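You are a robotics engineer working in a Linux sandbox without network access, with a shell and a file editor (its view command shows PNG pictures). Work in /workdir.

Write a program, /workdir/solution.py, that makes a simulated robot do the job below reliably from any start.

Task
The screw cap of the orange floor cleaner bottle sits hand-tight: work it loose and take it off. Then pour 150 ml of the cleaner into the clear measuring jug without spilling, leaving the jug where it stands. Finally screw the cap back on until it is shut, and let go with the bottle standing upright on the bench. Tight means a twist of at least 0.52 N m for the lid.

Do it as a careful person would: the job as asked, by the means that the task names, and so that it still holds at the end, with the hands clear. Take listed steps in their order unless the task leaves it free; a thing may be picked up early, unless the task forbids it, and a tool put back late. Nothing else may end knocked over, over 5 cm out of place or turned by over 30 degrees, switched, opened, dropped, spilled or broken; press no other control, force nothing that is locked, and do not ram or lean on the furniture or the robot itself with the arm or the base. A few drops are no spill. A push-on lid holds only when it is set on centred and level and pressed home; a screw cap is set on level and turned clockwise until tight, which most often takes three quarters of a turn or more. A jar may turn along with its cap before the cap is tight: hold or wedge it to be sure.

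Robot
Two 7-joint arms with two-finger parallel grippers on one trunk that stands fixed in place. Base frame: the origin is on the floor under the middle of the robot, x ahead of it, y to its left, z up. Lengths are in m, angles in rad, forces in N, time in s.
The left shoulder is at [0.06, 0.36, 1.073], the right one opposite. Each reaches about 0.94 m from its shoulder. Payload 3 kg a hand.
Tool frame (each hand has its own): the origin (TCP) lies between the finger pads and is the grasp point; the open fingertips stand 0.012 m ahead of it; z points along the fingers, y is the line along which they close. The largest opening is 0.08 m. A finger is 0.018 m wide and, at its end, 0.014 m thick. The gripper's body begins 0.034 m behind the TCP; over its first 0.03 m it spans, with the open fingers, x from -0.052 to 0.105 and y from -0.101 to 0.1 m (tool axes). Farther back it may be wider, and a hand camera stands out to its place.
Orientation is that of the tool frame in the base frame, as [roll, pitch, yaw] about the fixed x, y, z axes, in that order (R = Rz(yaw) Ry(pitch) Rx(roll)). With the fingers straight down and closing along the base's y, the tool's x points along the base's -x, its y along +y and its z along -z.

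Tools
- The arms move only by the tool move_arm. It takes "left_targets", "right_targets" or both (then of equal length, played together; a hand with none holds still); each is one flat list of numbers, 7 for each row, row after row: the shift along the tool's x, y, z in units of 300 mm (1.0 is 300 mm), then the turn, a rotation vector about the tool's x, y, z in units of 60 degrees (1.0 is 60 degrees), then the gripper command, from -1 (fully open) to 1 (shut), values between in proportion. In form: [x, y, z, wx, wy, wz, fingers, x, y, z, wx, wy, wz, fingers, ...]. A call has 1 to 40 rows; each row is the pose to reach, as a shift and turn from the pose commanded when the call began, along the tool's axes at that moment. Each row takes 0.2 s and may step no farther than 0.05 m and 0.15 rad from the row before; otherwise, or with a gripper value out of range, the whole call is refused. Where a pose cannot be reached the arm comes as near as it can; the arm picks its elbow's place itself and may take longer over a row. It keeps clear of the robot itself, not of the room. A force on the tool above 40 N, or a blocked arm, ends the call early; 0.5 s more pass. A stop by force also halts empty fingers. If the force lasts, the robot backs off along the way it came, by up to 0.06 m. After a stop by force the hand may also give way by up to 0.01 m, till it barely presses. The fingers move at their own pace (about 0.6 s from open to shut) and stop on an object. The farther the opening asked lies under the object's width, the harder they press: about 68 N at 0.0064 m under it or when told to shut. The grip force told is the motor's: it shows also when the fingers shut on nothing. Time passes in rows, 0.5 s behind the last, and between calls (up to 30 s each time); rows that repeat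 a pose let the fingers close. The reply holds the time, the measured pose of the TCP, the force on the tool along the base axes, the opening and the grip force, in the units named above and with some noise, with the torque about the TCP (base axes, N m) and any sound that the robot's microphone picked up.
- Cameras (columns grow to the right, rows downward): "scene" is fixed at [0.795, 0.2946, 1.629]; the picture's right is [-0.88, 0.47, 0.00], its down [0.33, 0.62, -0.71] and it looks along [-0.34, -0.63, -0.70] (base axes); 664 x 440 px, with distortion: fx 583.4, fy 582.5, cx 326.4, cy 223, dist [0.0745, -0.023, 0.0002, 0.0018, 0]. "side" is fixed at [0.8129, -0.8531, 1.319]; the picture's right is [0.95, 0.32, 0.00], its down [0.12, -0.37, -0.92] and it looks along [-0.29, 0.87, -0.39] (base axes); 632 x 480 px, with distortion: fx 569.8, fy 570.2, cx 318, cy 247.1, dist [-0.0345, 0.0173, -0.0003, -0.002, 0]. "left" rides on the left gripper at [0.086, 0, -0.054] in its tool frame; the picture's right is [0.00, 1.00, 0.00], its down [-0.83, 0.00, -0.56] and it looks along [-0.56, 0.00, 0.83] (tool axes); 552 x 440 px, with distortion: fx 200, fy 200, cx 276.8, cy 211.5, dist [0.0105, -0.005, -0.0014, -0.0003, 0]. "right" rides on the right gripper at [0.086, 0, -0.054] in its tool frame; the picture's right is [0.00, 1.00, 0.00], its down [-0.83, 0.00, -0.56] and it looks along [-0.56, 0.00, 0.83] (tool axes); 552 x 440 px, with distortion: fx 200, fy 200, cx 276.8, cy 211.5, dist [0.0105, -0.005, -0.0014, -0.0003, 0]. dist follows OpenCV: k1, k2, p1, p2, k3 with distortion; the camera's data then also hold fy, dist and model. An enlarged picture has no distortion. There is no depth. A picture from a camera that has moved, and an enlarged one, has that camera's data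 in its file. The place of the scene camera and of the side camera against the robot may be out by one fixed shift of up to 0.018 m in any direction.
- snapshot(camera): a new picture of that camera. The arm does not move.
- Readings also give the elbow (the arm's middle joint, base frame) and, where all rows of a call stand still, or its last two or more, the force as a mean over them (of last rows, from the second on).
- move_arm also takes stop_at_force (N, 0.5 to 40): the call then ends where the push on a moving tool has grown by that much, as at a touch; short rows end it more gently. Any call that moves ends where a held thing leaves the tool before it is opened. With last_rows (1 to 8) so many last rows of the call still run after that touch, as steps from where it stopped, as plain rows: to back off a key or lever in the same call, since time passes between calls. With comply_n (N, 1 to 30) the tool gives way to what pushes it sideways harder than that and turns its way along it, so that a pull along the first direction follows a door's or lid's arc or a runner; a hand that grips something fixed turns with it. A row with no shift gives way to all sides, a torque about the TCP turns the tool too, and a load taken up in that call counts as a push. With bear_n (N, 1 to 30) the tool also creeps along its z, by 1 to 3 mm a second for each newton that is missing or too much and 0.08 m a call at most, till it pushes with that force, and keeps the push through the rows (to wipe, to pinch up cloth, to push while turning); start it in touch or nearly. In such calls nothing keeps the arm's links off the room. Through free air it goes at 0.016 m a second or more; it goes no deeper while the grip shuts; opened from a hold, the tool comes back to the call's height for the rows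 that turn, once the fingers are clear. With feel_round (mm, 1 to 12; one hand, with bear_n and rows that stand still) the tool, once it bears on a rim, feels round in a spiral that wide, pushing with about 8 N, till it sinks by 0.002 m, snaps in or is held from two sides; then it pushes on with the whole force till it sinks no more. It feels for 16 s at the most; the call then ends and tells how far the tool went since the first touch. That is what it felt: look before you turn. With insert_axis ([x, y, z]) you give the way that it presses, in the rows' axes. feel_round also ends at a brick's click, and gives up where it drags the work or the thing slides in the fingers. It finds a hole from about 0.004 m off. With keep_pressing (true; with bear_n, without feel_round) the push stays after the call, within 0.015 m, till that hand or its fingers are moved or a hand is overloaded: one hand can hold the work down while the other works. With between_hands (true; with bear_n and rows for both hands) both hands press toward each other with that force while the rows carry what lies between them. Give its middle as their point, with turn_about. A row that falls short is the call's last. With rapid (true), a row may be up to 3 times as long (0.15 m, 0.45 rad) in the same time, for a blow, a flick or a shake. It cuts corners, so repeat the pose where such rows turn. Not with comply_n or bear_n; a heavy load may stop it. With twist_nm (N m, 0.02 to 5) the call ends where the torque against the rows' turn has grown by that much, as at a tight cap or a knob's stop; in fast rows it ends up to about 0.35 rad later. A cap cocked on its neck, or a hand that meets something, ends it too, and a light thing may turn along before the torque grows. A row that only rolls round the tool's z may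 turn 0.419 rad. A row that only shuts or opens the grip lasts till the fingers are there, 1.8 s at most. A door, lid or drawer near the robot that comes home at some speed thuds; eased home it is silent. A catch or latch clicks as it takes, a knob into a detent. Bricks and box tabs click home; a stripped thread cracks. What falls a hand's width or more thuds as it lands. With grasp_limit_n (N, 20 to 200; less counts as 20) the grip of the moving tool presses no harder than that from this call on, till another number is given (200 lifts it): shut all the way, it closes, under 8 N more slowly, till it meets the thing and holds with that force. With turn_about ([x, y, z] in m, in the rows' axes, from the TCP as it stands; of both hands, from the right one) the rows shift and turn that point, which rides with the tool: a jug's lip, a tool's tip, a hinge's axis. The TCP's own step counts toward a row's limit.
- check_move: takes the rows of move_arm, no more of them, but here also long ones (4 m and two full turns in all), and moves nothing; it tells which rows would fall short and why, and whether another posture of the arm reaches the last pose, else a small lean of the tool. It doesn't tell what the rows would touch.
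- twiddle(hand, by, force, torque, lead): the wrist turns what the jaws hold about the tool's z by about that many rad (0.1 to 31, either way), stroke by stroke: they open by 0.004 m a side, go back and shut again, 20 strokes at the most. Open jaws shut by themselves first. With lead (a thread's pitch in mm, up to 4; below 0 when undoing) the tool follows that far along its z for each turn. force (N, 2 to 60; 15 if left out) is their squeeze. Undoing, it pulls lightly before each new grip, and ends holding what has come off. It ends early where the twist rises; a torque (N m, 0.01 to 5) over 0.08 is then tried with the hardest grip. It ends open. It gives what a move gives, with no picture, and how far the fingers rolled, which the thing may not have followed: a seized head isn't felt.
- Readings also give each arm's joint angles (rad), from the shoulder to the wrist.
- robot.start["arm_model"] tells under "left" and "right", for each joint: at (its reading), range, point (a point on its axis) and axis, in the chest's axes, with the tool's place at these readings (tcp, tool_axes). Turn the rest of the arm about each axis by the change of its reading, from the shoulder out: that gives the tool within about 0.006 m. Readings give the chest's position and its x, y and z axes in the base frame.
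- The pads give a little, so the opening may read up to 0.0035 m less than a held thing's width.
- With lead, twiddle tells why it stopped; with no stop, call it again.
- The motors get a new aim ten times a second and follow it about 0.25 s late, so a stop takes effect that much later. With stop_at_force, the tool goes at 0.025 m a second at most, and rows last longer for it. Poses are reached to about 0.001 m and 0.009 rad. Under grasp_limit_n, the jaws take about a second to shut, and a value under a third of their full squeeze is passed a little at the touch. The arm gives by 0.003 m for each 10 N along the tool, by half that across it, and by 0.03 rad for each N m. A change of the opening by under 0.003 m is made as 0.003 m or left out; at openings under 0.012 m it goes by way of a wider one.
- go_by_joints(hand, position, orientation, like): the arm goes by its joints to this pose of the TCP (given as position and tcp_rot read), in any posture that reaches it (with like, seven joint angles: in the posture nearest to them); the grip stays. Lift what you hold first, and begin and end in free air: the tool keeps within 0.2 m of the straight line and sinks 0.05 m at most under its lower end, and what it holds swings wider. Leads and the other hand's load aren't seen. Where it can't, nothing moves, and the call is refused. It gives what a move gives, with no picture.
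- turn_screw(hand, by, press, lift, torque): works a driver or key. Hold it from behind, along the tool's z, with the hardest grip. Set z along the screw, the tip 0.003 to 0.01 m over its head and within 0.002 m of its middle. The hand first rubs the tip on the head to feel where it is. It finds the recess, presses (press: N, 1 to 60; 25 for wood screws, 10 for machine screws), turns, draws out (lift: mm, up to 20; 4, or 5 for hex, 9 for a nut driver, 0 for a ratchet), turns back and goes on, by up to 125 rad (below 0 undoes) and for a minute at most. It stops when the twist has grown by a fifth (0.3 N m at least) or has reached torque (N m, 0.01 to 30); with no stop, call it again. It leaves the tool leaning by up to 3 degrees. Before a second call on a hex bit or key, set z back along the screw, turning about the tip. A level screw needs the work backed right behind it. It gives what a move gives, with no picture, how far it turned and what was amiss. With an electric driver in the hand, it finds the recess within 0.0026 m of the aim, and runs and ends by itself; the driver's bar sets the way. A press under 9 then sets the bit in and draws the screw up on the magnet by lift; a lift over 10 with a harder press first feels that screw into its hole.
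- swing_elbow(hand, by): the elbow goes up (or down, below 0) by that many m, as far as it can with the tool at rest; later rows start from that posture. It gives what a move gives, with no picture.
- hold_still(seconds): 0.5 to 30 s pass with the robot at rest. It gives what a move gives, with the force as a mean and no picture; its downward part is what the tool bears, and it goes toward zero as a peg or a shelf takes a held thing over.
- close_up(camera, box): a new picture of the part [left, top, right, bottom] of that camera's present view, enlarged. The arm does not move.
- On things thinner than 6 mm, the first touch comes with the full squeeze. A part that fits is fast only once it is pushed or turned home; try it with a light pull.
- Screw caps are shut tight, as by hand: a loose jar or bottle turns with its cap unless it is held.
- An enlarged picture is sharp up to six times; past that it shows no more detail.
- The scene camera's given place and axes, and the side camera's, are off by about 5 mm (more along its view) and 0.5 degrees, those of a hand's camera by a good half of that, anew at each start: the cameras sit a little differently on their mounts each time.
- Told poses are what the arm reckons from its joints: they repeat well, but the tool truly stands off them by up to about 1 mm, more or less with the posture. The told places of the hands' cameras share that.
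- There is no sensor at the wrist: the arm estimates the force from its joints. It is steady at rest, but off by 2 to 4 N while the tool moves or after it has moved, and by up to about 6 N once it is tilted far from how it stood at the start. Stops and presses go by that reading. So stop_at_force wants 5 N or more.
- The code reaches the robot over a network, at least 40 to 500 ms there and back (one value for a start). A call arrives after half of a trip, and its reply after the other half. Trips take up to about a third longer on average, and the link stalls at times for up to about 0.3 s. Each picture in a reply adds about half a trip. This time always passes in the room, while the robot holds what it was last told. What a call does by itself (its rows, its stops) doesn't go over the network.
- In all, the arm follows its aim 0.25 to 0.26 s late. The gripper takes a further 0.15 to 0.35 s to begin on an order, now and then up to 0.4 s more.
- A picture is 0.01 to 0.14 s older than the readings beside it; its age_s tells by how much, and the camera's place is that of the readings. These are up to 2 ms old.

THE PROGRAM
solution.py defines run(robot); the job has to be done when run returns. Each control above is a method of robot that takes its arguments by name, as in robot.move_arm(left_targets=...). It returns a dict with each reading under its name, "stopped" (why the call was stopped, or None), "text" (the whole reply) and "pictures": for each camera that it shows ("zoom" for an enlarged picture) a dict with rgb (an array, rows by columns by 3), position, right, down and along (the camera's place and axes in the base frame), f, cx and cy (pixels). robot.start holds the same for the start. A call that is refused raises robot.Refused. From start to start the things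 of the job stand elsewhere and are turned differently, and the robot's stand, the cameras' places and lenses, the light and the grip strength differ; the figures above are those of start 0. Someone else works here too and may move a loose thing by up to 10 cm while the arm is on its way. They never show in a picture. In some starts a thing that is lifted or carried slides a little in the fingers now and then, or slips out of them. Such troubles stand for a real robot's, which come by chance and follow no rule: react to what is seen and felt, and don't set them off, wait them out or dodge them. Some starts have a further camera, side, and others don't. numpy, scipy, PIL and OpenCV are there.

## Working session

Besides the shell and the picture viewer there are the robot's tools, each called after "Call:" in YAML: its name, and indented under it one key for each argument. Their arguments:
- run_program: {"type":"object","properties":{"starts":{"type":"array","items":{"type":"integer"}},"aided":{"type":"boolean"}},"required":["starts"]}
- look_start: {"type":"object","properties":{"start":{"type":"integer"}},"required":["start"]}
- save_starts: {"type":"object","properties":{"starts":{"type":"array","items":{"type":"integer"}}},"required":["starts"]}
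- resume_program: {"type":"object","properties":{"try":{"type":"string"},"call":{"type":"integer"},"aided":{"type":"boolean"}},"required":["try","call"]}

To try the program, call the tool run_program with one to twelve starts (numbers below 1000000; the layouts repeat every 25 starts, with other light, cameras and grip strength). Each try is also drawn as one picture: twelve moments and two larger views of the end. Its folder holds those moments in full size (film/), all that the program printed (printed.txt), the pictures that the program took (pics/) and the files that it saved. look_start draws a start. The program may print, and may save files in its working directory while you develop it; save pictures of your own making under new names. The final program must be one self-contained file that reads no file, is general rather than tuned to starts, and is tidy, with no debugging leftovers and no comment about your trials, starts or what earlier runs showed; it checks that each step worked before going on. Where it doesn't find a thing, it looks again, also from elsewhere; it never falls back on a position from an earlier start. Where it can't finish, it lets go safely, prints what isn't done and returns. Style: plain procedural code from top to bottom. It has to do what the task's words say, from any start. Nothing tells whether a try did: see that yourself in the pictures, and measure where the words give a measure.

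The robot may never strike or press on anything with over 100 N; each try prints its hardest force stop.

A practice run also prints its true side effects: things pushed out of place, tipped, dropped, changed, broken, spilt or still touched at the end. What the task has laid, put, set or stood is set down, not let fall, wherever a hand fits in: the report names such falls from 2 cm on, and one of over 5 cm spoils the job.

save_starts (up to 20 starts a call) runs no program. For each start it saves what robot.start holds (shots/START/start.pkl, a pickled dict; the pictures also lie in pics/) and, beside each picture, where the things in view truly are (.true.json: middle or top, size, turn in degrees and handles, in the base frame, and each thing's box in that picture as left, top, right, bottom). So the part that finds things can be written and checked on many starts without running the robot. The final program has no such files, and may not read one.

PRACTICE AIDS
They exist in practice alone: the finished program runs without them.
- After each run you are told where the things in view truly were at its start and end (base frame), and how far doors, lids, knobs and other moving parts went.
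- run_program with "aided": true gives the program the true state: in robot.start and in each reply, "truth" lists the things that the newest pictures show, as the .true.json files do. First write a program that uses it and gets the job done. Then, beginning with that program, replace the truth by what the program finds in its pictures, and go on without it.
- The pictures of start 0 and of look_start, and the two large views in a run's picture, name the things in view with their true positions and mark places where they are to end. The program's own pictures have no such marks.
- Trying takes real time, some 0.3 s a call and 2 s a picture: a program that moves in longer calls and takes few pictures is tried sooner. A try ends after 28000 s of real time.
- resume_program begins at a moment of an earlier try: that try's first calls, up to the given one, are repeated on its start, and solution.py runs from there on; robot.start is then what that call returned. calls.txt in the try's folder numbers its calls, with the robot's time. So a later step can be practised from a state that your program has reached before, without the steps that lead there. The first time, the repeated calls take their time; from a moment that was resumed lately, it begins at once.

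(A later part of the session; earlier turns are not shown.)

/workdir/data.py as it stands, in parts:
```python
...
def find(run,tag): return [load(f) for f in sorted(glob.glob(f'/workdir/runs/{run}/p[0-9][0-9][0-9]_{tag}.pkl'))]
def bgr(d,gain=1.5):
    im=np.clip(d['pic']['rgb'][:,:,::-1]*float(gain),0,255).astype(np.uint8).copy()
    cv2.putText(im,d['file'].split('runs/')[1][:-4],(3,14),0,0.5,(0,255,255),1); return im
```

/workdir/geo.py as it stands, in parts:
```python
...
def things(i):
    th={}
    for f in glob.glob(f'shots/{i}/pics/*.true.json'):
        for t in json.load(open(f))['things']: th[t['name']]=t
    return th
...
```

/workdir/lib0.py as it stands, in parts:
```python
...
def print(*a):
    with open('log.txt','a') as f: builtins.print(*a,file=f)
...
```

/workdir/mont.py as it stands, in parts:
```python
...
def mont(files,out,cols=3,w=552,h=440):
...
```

View /workdir/v/a.png

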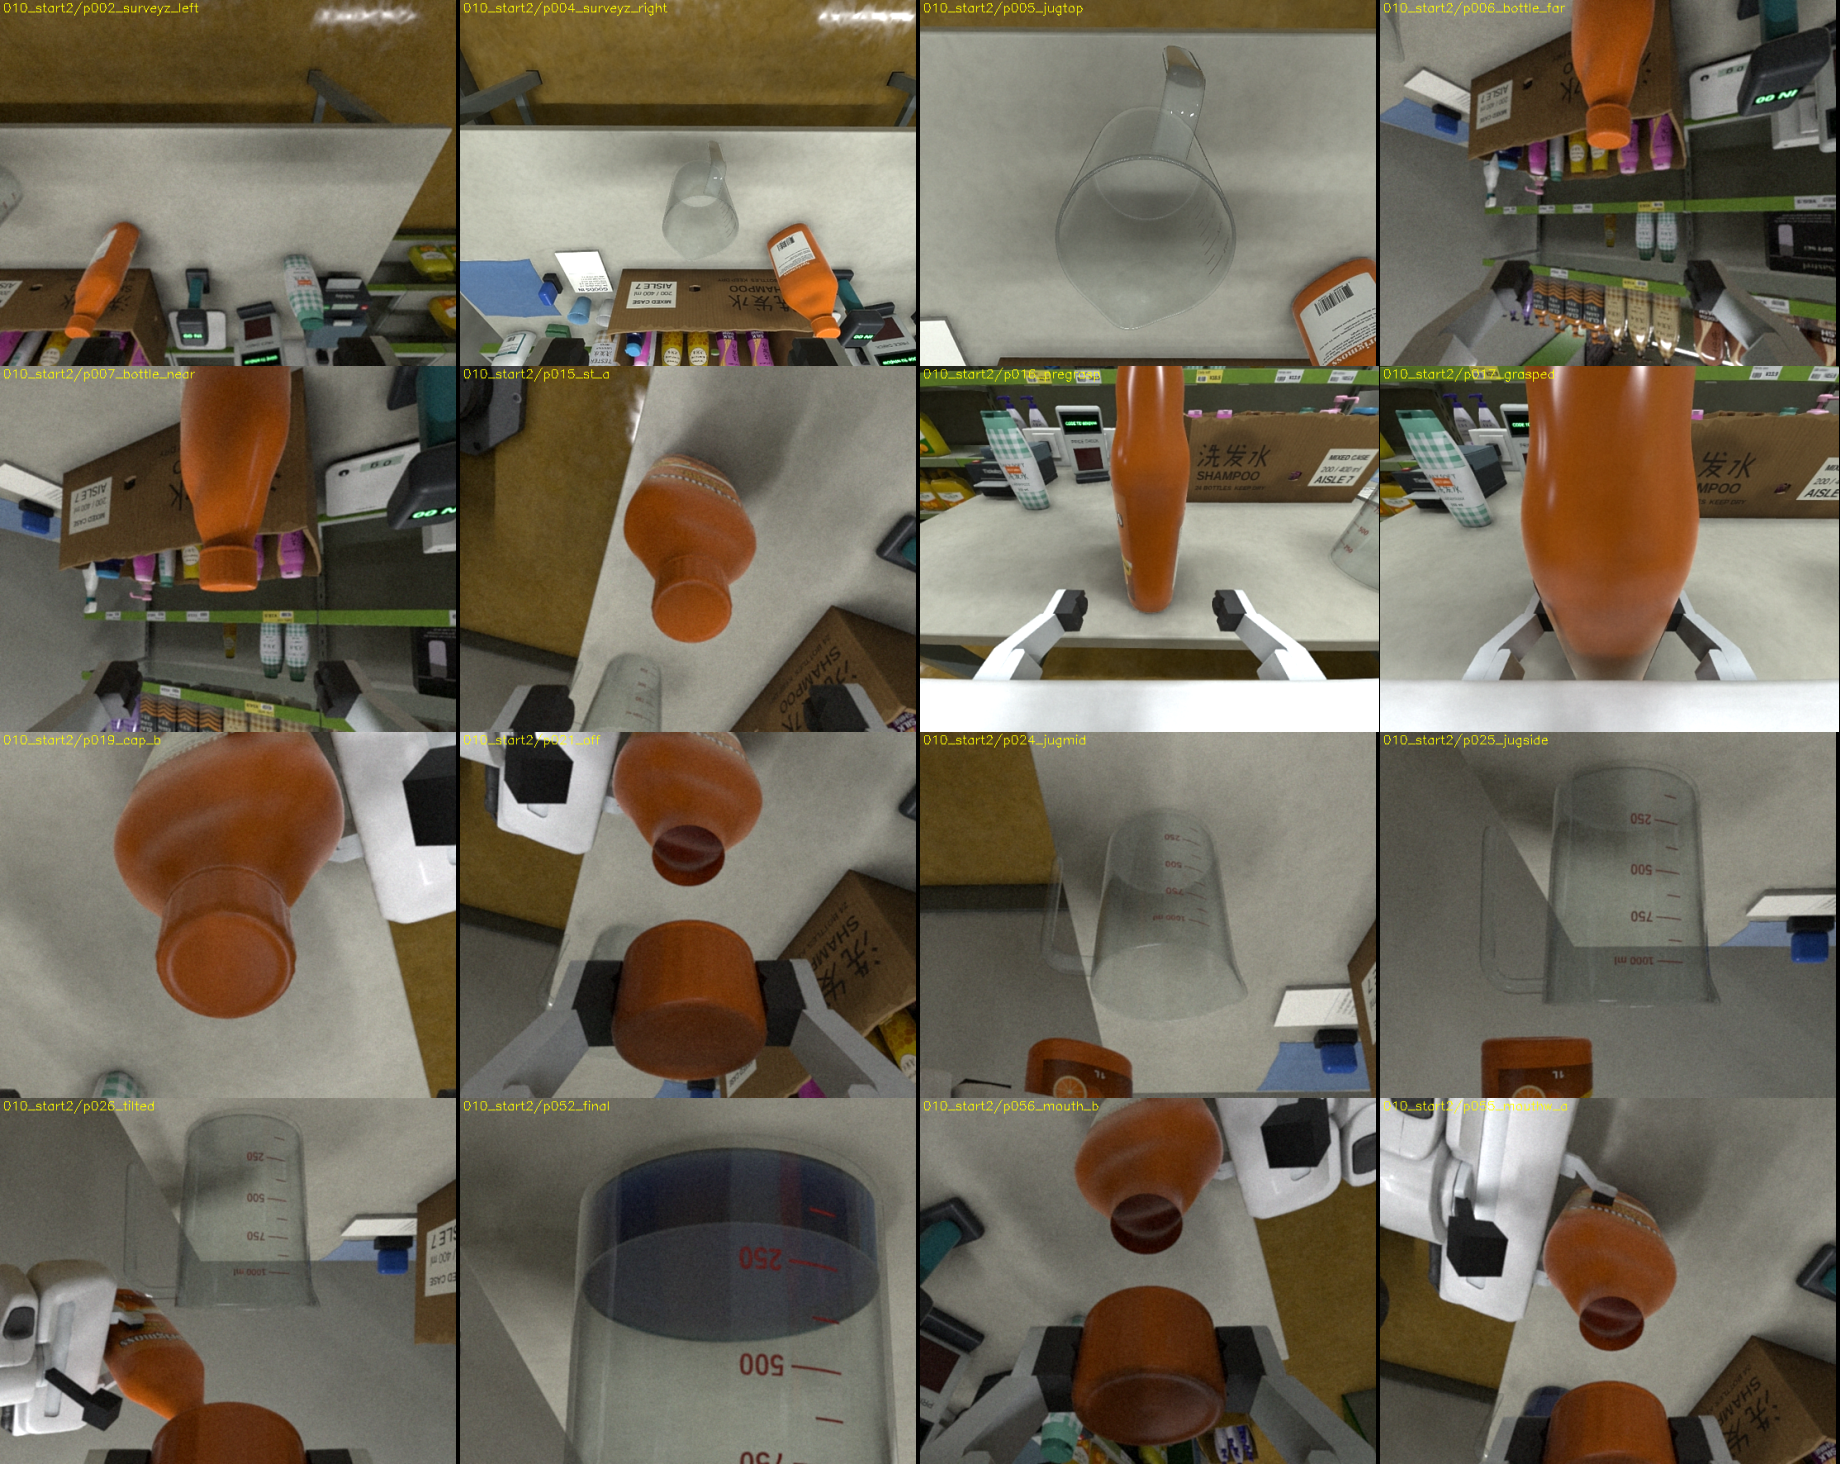

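```bash
cd /workdir && ls && cat src/a_head.py src/b_move.py src/z_dev.py
```

```text
__pycache__
data.py
e1.py
e2.py
e3.py
e4.py
e5.py
e6.py
geo.py
k2.py
kin.py
lib0.py
mont.py
pics
runs
shots
show.sh
solution.py
src
start0
tab.py
v
"""Unscrew the floor cleaner's cap, pour 150 ml into the measuring jug, screw the cap back on.

The left hand stands the bottle near the bench's front edge and works the cap. The right hand
holds the bottle and pours, while the left hand's camera reads the level in the jug.
"""
import cv2
import numpy as np
from scipy.optimize import least_squares
from scipy.spatial.transform import Rotation

DOSE_ML = 150.0
BENCH_Z = 0.76
UP = np.array([0.0, 0.0, 1.0])
DOWN = np.pi / 2
OPEN, SHUT = -1.0, 1.0
LEFT_SHOULDER = np.array([0.06, 0.36])
RIGHT_SHOULDER = np.array([0.06, -0.36])

# The things of the job; heights are above the bench.
MOUTH_Z, NECK_R = 0.248, 0.017
CAP_TOP_Z, CAP_H, CAP_R = 0.252, 0.024, 0.02
JUG_REACH = 0.108                   # from the jug's axis to the outside of its handle

# Where the hands take hold.
CAP_GRIP_Z = 0.241
BODY_GRIP_Z, BODY_GRIP_BACK, BODY_GRIP_PITCH = 0.10, 0.023, 0.07

AIM = {}                            # hand: pose last commanded, as (position, axes)
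FINGERS = {}                        # hand: gripper value last commanded


class Trouble(Exception):
    """A step that could not be done."""


# ---------------------------------------------------------------- poses and moves

def turn(vector):
    return Rotation.from_rotvec(vector).as_matrix()


def turn_between(a, b):
    """Rotation vector from axes a to axes b, in the axes a."""
    return Rotation.from_matrix(a.T @ b).as_rotvec()


def ahead(heading):
    return np.array([np.cos(heading), np.sin(heading), 0.0])


def heading_of(vector):
    return float(np.arctan2(vector[1], vector[0]))


def above(place, height):
    return np.array([place[0], place[1], BENCH_Z + height])


def tool_axes(heading, pitch, roll=0.0):
    """Fingers toward heading and pitch below the level; without roll the camera is beneath."""
    level = np.array([[0.0, 0.0, 1.0], [0.0, 1.0, 0.0], [-1.0, 0.0, 0.0]])
    return turn(heading * UP) @ turn([0.0, pitch, 0.0]) @ level @ turn(roll * UP)


def measured(reply, hand):
    return (np.array(reply[hand + "_position"]),
            Rotation.from_euler("xyz", reply[hand + "_tcp_rot"]).as_matrix())


def play(robot, hand, poses, **options):
    """Run through the poses, one row each; ends at the first stop."""
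    for first in range(0, len(poses), 40):
        part = poses[first:first + 40]
        origin, axes = AIM[hand]
        rows = [np.r_[axes.T @ (p - origin) / 0.3, turn_between(axes, r) / (np.pi / 3), FINGERS[hand]]
                for p, r in part]
        reply = robot.move_arm(**{hand + "_targets": np.concatenate(rows).tolist()}, **options)
        AIM[hand] = measured(reply, hand) if reply["stopped"] else part[-1]
        log(hand, reply)  #DEV
        if reply["stopped"]:
            break
    return reply


def line(start, goal, step, swing):
    """Poses from start to goal that begin and end gently."""
    spin = turn_between(start[1], goal[1])
    count = int(np.ceil(1.5 * max(np.linalg.norm(goal[0] - start[0]) / step, np.linalg.norm(spin) / swing)))
    shares = np.linspace(0.0, 1.0, max(count, 1) + 1)[1:]
    return [(start[0] + s * (goal[0] - start[0]), start[1] @ turn(s * spin))
            for s in shares ** 2 * (3 - 2 * shares)]


def move(robot, hand, position, axes=None, step=0.04, swing=0.14, **options):
    goal = (np.array(position, float), AIM[hand][1] if axes is None else axes)
    return play(robot, hand, line(AIM[hand], goal, step, swing), **options)


def travel(robot, hand, position, axes=None, step=0.04, swing=0.14):
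    """A move through free air that has to arrive."""
    goal = (np.array(position, float), AIM[hand][1] if axes is None else axes)
    for _ in range(3):
        reply = move(robot, hand, *goal, step, swing)
        now = measured(reply, hand)
        if np.linalg.norm(now[0] - goal[0]) < 0.004 and np.linalg.norm(turn_between(now[1], goal[1])) < 0.03:
            return reply
        if reply["stopped"] and "force" in reply["stopped"]:
            raise Trouble(f"the {hand} hand met something on its way")
        AIM[hand] = now
    raise Trouble(f"the {hand} hand does not reach {np.round(goal[0], 2)}")


def change_posture(robot, hand, position, axes, like):
    angles = Rotation.from_matrix(axes).as_euler("xyz")
    reply = robot.go_by_joints(hand=hand, position=list(map(float, position)),
                               orientation=angles.tolist(), like=like)
    log(hand, reply)  #DEV
    if reply["stopped"]:
        AIM[hand] = measured(reply, hand)
        raise Trouble(f"the {hand} arm was stopped: {reply['stopped']}")
    AIM[hand] = (np.array(position, float), axes)


def set_fingers(robot, hand, value):
    """Open or shut the hand where it is; gives the opening."""
    FINGERS[hand] = value
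    return play(robot, hand, [AIM[hand]])[hand + "_width"]



import builtins, pickle, json, time
_T = {}
def log(*a):
    if len(a) == 2 and isinstance(a[1], dict) and a[0] in ("left", "right"):
        h, r = a
        p, R = measured(r, h)
        e = np.linalg.norm(p - AIM[h][0]); w = np.linalg.norm(turn_between(R, AIM[h][1]))
        s = "%s t=%.0f p=%s e=%.1f/%.3f F=%s Tz=%.2f w=%.4f q=%s %s" % (h[0].upper(), r["t"], np.round(p, 3).tolist(), e * 1000, w, r[h + "_contact_force"], r[h + "_wrist_torque"][2], r[h + "_width"], np.round(r[h + "_joint angles"], 1).tolist(), (r["stopped"] or "")[:110])
        extra = {k: v for k, v in r.items() if not k.startswith(("left_", "right_", "chest", "truth", "text", "pictures", "stopped", "left joints", "right joints")) and k != "t"}
        if extra: s += " EXTRA " + str(extra)
    else:
        s = "# " + " ".join(str(np.round(x, 4).tolist()) if isinstance(x, (np.ndarray, float, np.floating)) else str(x) for x in a)
    with open("log.txt", "a") as f: builtins.print(s, file=f)
def note(tag, reply):
    for t in reply.get("truth", []):
        _T[t["name"]] = t
    _T["n"] = _T.get("n", 0) + 1
    keep = {k: v for k, v in _T.items() if k in ("lid", "floor cleaner bottle", "measuring jug")}
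    pic = dict(next(iter(reply["pictures"].values())))
    pic["png"] = cv2.imencode(".png", pic.pop("rgb"))[1]
    pickle.dump({"pic": pic, "truth": keep, "aim": dict(AIM)}, open("p%03d_%s.pkl" % (_T["n"], tag), "wb"))
    log("pic", _T["n"], tag, *[(k[:3], v["centre"], v["yaw"], v["tilt"]) for k, v in keep.items()])
def true(name): return _T[name]
```

```bash
cd /workdir && cat src/aided.py && cat data.py mont.py geo.py show.sh && ls runs runs/010_start2
```

```text
def project(view, points):
    ray = np.asarray(points, float) - view["position"]
    depth = ray @ view["along"]
    return np.stack([view["cx"] + view["f"] * (ray @ view["right"]) / depth,
                     view["cy"] + view["f"] * (ray @ view["down"]) / depth], -1)
LENS = {}
def shot(robot, hand, tag):
    r = robot.snapshot(camera=hand); note(tag, r); return r["pictures"][hand]
def zoom(robot, hand, tag, point=None, radius=None, box=None):
    if box is None:
        p, R = AIM[hand]; c = LENS[hand]
        v = dict(c, position=p + R @ [0.086, 0, -0.054], right=R[:, 1], down=R @ [-0.83, 0, -0.56], along=R @ [-0.56, 0, 0.83])
        u = project(v, point); H, W = c["rgb"].shape[:2]
        h = min(H / 2, max(H / 12, c["f"] * radius / ((point - v["position"]) @ v["along"]))); w = h * W / H
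        u = np.clip(u, [w, h], [W - w, H - h]); box = [int(u[0] - w), int(u[1] - h), int(u[0] + w), int(u[1] + h)]
    r = robot.close_up(camera=hand, box=box); note(tag, r); return r["pictures"]["zoom"]
def bottle_now():
    t = true("floor cleaner bottle"); return np.array(t["centre"][:2]), (np.radians(t["yaw"]) + np.pi / 2) % np.pi - np.pi / 2
def jug_now(): return np.array(true("measuring jug")["centre"][:2])
def blue_share(v):
    g = v["rgb"].astype(float); return float(((g[..., 2] > 1.25 * g[..., 0] + 6)).mean())

def run(robot):
    for h in ("left", "right"):
        AIM[h] = measured(robot.start, h); FINGERS[h] = OPEN; LENS[h] = robot.start["pictures"][h]
    for t in robot.start["truth"]: _T[t["name"]] = t
    if AIM["left"][0][1] > 0.2: order = ("right", "left")
    else: order = ("left", "right")
    for h in order: travel(robot, h, [0.6, 0.22 if h == "left" else -0.25, 1.2], tool_axes(0, 1.4))
    for h in ("left", "right"):
        v = shot(robot, h, "survey_" + h); zoom(robot, h, "surveyz_" + h, box=[104, 15, 448, 289])
    g = v["rgb"].astype(float); xs = np.arange(0.5, 0.72, 0.002)
    sat = []
    for x in xs:
        uv = project(v, [[x, y, BENCH_Z] for y in np.arange(-0.6, 0.2, 0.02)]).astype(int); c = g[uv[:, 1], uv[:, 0]]; sat.append(np.median((c[:, 0] - c[:, 2]) / c[:, 0]))
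    edge = xs[np.argmax(-np.diff(cv2.blur(np.array(sat)[:, None], (1, 3))[:, 0]))]; log("edge", edge)
    jug = jug_now()
    travel(robot, "right", [jug[0] - 0.04, min(jug[1], -0.08), 1.13], tool_axes(0, 1.4))
    zoom(robot, "right", "jugtop", above(jug, 0.07), 0.14)
    change_posture(robot, "right", [0.55, -0.35, 1.12], tool_axes(-0.8, BODY_GRIP_PITCH, np.pi), [1.0, 0.6, -0.8, 2.1, -1.6, 0.95, -0.5])
    station = np.array([edge + 0.085, np.clip(jug[1] + 0.3, 0.1, 0.23)])
    for attempt in range(5):
        place, yaw = bottle_now()
        reach = np.linalg.norm(place - LEFT_SHOULDER); radial = heading_of(place - LEFT_SHOULDER)
        pitch = np.interp(reach, [0.745, 0.746, 0.8, 0.85, 0.9, 0.93], np.radians([90, 80, 70, 57, 42, 33]))
        axes = tool_axes(radial, pitch); grip = above(place, CAP_GRIP_Z)
        hover = grip - 0.07 * axes[:, 2] + 0.02 * np.cos(pitch) * UP
        travel(robot, "left", hover + [0, 0, max(0, 1.11 - hover[2])] - 0.02 * ahead(radial), axes)
        zoom(robot, "left", "bottle_far", above(place, 0.15), 0.17)
        if np.linalg.norm(bottle_now()[0] - place) > 0.01: log("MOVED"); continue
        if np.linalg.norm(place - station) < 0.025 and abs(yaw) < 0.2: break
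        travel(robot, "left", hover, axes)
        zoom(robot, "left", "bottle_near", above(place, 0.17), 0.13)
        if np.linalg.norm(bottle_now()[0] - place) > 0.005: log("MOVED"); continue
        move(robot, "left", grip, step=0.015)
        set_fingers(robot, "left", SHUT)
        spin = -yaw if pitch > 1.5 else np.clip(-yaw, -0.4, 0.4)
        move(robot, "left", grip + 0.012 * UP, step=0.005)
        goal = above(station, CAP_GRIP_Z + 0.012)
        move(robot, "left", goal, step=0.02)
        move(robot, "left", goal, turn(spin * UP) @ axes)
        shot(robot, "left", "carried")
        move(robot, "left", goal - 0.016 * UP, step=0.003, stop_at_force=6)
        set_fingers(robot, "left", OPEN)
        move(robot, "left", AIM["left"][0] - 0.06 * AIM["left"][1][:, 2] + 0.02 * UP)
        shot(robot, "left", "stood")
    place, yaw = bottle_now()
    travel(robot, "left", above(place, 0.31), tool_axes(-1.2, DOWN))
    zoom(robot, "left", "st_a", above(place, 0.17), 0.13)
    axes = tool_axes(yaw, BODY_GRIP_PITCH, np.pi); hold = above(place, BODY_GRIP_Z) - BODY_GRIP_BACK * ahead(yaw)
    travel(robot, "right", hold - 0.17 * ahead(yaw) + 0.15 * UP, axes)
    travel(robot, "right", hold - 0.08 * ahead(yaw))
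    shot(robot, "right", "pregrasp")
    if np.linalg.norm(bottle_now()[0] - place) > 0.005: log("MOVED at station"); return
    move(robot, "right", hold, step=0.01, stop_at_force=8)
    set_fingers(robot, "right", SHUT)
    shot(robot, "right", "grasped")
    zoom(robot, "left", "cap_a", above(place, 0.22), 0.06)
    travel(robot, "left", above(place, 0.31), tool_axes(1.2, DOWN))
    zoom(robot, "left", "cap_b", above(place, 0.22), 0.06); zoom(robot, "left", "st_b", above(place, 0.17), 0.13)
    cap = np.array(true("lid")["centre"][:2])
    travel(robot, "left", above(cap, 0.31), tool_axes(-0.6, DOWN))
    move(robot, "left", above(cap, CAP_GRIP_Z), step=0.015)
    set_fingers(robot, "left", SHUT)
    p, R = AIM["left"]
    move(robot, "left", p, R @ turn(-0.7 * UP), swing=0.08)
    r = robot.twiddle(hand="left", by=-14, force=30, lead=-3); AIM["left"] = measured(r, "left"); log("left", r)
    set_fingers(robot, "left", SHUT)
    move(robot, "left", above(cap, 0.31), step=0.008)
    travel(robot, "left", above(cap, 0.31), tool_axes(-1.2, DOWN))
    zoom(robot, "left", "off", above(place, 0.27), 0.07)
    travel(robot, "left", [station[0] + 0.02, station[1] + 0.22, 1.12], tool_axes(-1.4, 1.2))
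    zoom(robot, "left", "jugcheck", above(jug, 0.07), 0.22)
    jug = jug_now()
    # pour
    rest = AIM["right"]; az = heading_of(jug - RIGHT_SHOULDER); head = az - np.radians(50); d = ahead(head); s = ahead(head + np.pi / 2)
    lip = rest[1].T @ (above(place, MOUTH_Z) + NECK_R * ahead(yaw + np.pi / 2) - rest[0]); upright = turn((head - yaw) * UP) @ rest[1]
    def at(deg):
        R = turn(-np.radians(deg) * d) @ upright
        back = np.interp(deg, [0, 40, 55, 75, 90], [0.08, 0.06, 0.03, 0.022, 0.02]); H = np.interp(deg, [0, 40, 55, 75, 85, 95], [0.42, 0.32, 0.265, 0.195, 0.18, 0.172])
        return above(jug, H) - back * s - R @ lip, R
    w0 = robot.hold_still(seconds=0.5)["right_mean force"][2]
    move(robot, "right", rest[0] + 0.02 * UP, step=0.008)
    log("weight", w0 - robot.hold_still(seconds=0.5)["right_mean force"][2])
    shot(robot, "right", "lifted")
    travel(robot, "right", rest[0] + 0.175 * UP, step=0.025)
    travel(robot, "right", *at(0), step=0.025)
    eye = np.array([np.clip(jug[0], edge + 0.1, edge + 0.16), max(jug[1] + 0.25, -0.17)])
    look = heading_of(jug - eye); rng = np.linalg.norm(jug - eye) + 0.09
    travel(robot, "left", [*eye, 1.12], tool_axes(look, 1.0))
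    zoom(robot, "left", "jugmid", above(jug, 0.07), 0.16)
    travel(robot, "left", above(eye, 0.065 + 0.4 * rng), tool_axes(look, 0.55))
    zoom(robot, "left", "jugside", above(jug, 0.08), 0.13)
    if np.linalg.norm(jug_now() - jug) > 0.005: log("JUG MOVED"); return
    play(robot, "right", [at(a) for a in np.arange(2, 61, 2.5)])
    zoom(robot, "left", "tilted", above(jug, 0.12), 0.16)
    base = blue_share(zoom(robot, "left", "empty", above(jug, 0.02), 0.055)); deg = 60
    while deg < 104:
        play(robot, "right", [at(deg + 1), at(deg + 2.5 if deg < 75 else deg + 1.5)]); deg += 2.5 if deg < 75 else 1.5
        robot.hold_still(seconds=0.5)
        b = blue_share(zoom(robot, "left", "onset", above(jug, 0.02), 0.055)); log("tilt", deg, b - base)
        if b - base > 0.01: break
    for k in range(4):
        f0 = robot.hold_still(seconds=0.5)["right_mean force"][2]; zoom(robot, "left", "flow", above(jug, 0.02), 0.055)
        robot.hold_still(seconds=4); f1 = robot.hold_still(seconds=1)["right_mean force"][2]
        zoom(robot, "left", "level", above(jug, 0.02), 0.055); log("tilt", deg, "df", f1 - f0)
        if k < 3: deg += 1.2; play(robot, "right", [at(deg)])
    play(robot, "right", [at(a) for a in np.arange(deg - 2, 0, -3)] + [at(0)])
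    zoom(robot, "left", "final", above(jug, 0.02), 0.055); zoom(robot, "left", "finalwide", above(jug, 0.07), 0.09)
    travel(robot, "left", [station[0] + 0.02, station[1] + 0.22, 1.12], tool_axes(-1.4, 1.2))
    travel(robot, "right", rest[0] + 0.175 * UP, rest[1], step=0.025)
    travel(robot, "right", rest[0] + 0.025 * UP, step=0.02)
    move(robot, "right", rest[0] - 0.004 * UP, step=0.003, stop_at_force=8)
    travel(robot, "left", above(cap, 0.31), tool_axes(-1.2, DOWN))
    zoom(robot, "left", "mouth_a", above(place, 0.27), 0.07); zoom(robot, "left", "mouthw_a", above(place, 0.17), 0.13)
    travel(robot, "left", above(cap, 0.31), tool_axes(1.2, DOWN))
    zoom(robot, "left", "mouth_b", above(place, 0.27), 0.07)
    cap = np.array(true("floor cleaner bottle")["centre"][:2])
    travel(robot, "left", above(cap, 0.275), tool_axes(0.6, DOWN))
    move(robot, "left", above(cap, CAP_GRIP_Z - 0.002), step=0.002, stop_at_force=6)
    r = robot.twiddle(hand="left", by=14, force=30, lead=3, torque=0.8); AIM["left"] = measured(r, "left"); log("left", r)
    set_fingers(robot, "left", OPEN)
    move(robot, "left", above(cap, 0.31), step=0.02)
    set_fingers(robot, "right", OPEN)
    move(robot, "right", AIM["right"][0] - 0.1 * ahead(yaw), step=0.015)
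    shot(robot, "right", "end")
import pickle,glob,cv2,numpy as np,os
def load(f):
    d=pickle.load(open(f,'rb')); d['pic']['rgb']=cv2.imdecode(d['pic'].pop('png'),1); d['file']=f; return d
def find(run,tag): return [load(f) for f in sorted(glob.glob(f'/workdir/runs/{run}/p[0-9][0-9][0-9]_{tag}.pkl'))]
def bgr(d,gain=1.5):
    im=np.clip(d['pic']['rgb'][:,:,::-1]*float(gain),0,255).astype(np.uint8).copy()
    cv2.putText(im,d['file'].split('runs/')[1][:-4],(3,14),0,0.5,(0,255,255),1); return im
import sys,cv2,numpy as np
def mont(files,out,cols=3,w=552,h=440):
    ims=[]
    for f in files:
        im=cv2.imread(f) if isinstance(f,str) else f
        if im is None: im=np.zeros((h,w,3),np.uint8)
        s=min(w/im.shape[1],h/im.shape[0]); im=cv2.resize(im,None,fx=s,fy=s,interpolation=cv2.INTER_AREA if s<1 else cv2.INTER_CUBIC)
        c=np.zeros((h,w,3),np.uint8); c[:min(h,im.shape[0]),:min(w,im.shape[1])]=im[:h,:w]
        if isinstance(f,str): cv2.putText(c,f[-28:],(3,12),0,0.4,(0,255,255),1)
        ims.append(c)
    while len(ims)%cols: ims.append(np.zeros((h,w,3),np.uint8))
    cv2.imwrite(out,np.vstack([np.hstack(ims[i:i+cols]) for i in range(0,len(ims),cols)]))
if __name__=='__main__':
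    mont(sys.argv[3:],sys.argv[1],int(sys.argv[2]))
import numpy as np,cv2,pickle,json,glob
def project(c,P):
    P=np.asarray(P,float)-np.asarray(c['position'])
    z=P@np.asarray(c['along']); x=P@np.asarray(c['right'])/z; y=P@np.asarray(c['down'])/z
    if 'dist' in c:
        k1,k2,p1,p2,k3=c['dist']; r2=x*x+y*y; g=1+r2*(k1+r2*(k2+r2*k3))
        x,y=x*g+2*p1*x*y+p2*(r2+2*x*x),y*g+p1*(r2+2*y*y)+2*p2*x*y
    return np.stack([c['cx']+c['f']*x,c['cy']+c.get('fy',c['f'])*y],-1)
def start(i): return pickle.load(open(f'shots/{i}/start.pkl','rb'))
def things(i):
    th={}
    for f in glob.glob(f'shots/{i}/pics/*.true.json'):
        for t in json.load(open(f))['things']: th[t['name']]=t
    return th
def pic(path):
    c=json.load(open(path.replace('.png','.json'))); c['rgb']=cv2.imread(path)[:,:,::-1].copy()
    for k in('position','right','down','along'): c[k]=np.array(c[k])
    return c
def ortho(c,z,xs,ys):
    X,Y=np.meshgrid(xs,ys,indexing='ij'); uv=project(c,np.stack([X,Y,np.full_like(X,z)],-1)).astype(np.float32)
    return cv2.remap(c['rgb'],uv[...,0],uv[...,1],cv2.INTER_LINEAR)
#!/bin/bash
# compact view of a log
cat runs/$1/log.txt | sed "s/ q=\[[^]]*\]//;s/np.float64//g;s/'//g;s/, /,/g;s/(mea,[^)]*)//;s/stopped in row/stop/;s/the force on the tool changed.*/FORCE/"
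runs:
003_start10
004_start10
005_start10
006_start10
007_start10
008_start10
009_start10
010_start1
010_start2

runs/010_start2:
calls.txt
film
film.png
log.txt
p001_survey_left.pkl
p002_surveyz_left.pkl
p003_survey_right.pkl
p004_surveyz_right.pkl
p005_jugtop.pkl
p006_bottle_far.pkl
p007_bottle_near.pkl
p008_carried.pkl
p009_stood.pkl
p010_bottle_far.pkl
p011_bottle_near.pkl
p012_carried.pkl
p013_stood.pkl
p014_bottle_far.pkl
p015_st_a.pkl
p016_pregrasp.pkl
p017_grasped.pkl
p018_cap_a.pkl
p019_cap_b.pkl
p020_st_b.pkl
p021_off.pkl
p022_jugcheck.pkl
p023_lifted.pkl
p024_jugmid.pkl
p025_jugside.pkl
p026_tilted.pkl
p027_empty.pkl
p028_onset.pkl
p029_onset.pkl
p030_onset.pkl
p031_onset.pkl
p032_onset.pkl
p033_onset.pkl
p034_onset.pkl
p035_onset.pkl
p036_onset.pkl
p037_onset.pkl
p038_onset.pkl
p039_onset.pkl
p040_onset.pkl
p041_onset.pkl
p042_onset.pkl
p043_onset.pkl
p044_flow.pkl
p045_level.pkl
p046_flow.pkl
p047_level.pkl
p048_flow.pkl
p049_level.pkl
p050_flow.pkl
p051_level.pkl
p052_final.pkl
p053_finalwide.pkl
p054_mouth_a.pkl
p055_mouthw_a.pkl
p056_mouth_b.pkl
p057_end.pkl
pics
printed.txt
solution.py
```

```bash
cd /workdir && cat > m1.py <<'E'
from data import *; from mont import mont
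ims=[]
for run in ('010_start1','010_start2'):
    for tag in ('survey_left','surveyz_left','survey_right','surveyz_right','jugtop','bottle_near'):
        ims.append(bgr(find(run,tag)[0],1.2))
mont(ims,'v/a.png',3)
E
python3 m1.py; python3 -c "
import geo,json
print(json.dumps(geo.things(2),indent=0)[:1500])"
```

```text
{
"floor cleaner bottle": {
"name": "floor cleaner bottle",
"centre": [
0.891,
-0.023,
0.884
],
"size": [
0.1,
0.062,
0.248
],
"yaw": 134.0,
"tilt": 0,
"foot_top_z": [
0.76,
1.008
],
"box": [
173,
236,
211,
280
]
},
"measuring jug": {
"name": "measuring jug",
"centre": [
0.745,
-0.229,
0.832
],
"size": [
0.173,
0.12,
0.145
],
"yaw": 166.0,
"tilt": 0,
"foot_top_z": [
0.76,
0.905
],
"handles": [
[
0.667,
-0.209,
0.84
]
],
"box": [
38,
186,
132,
269
]
}
}
```

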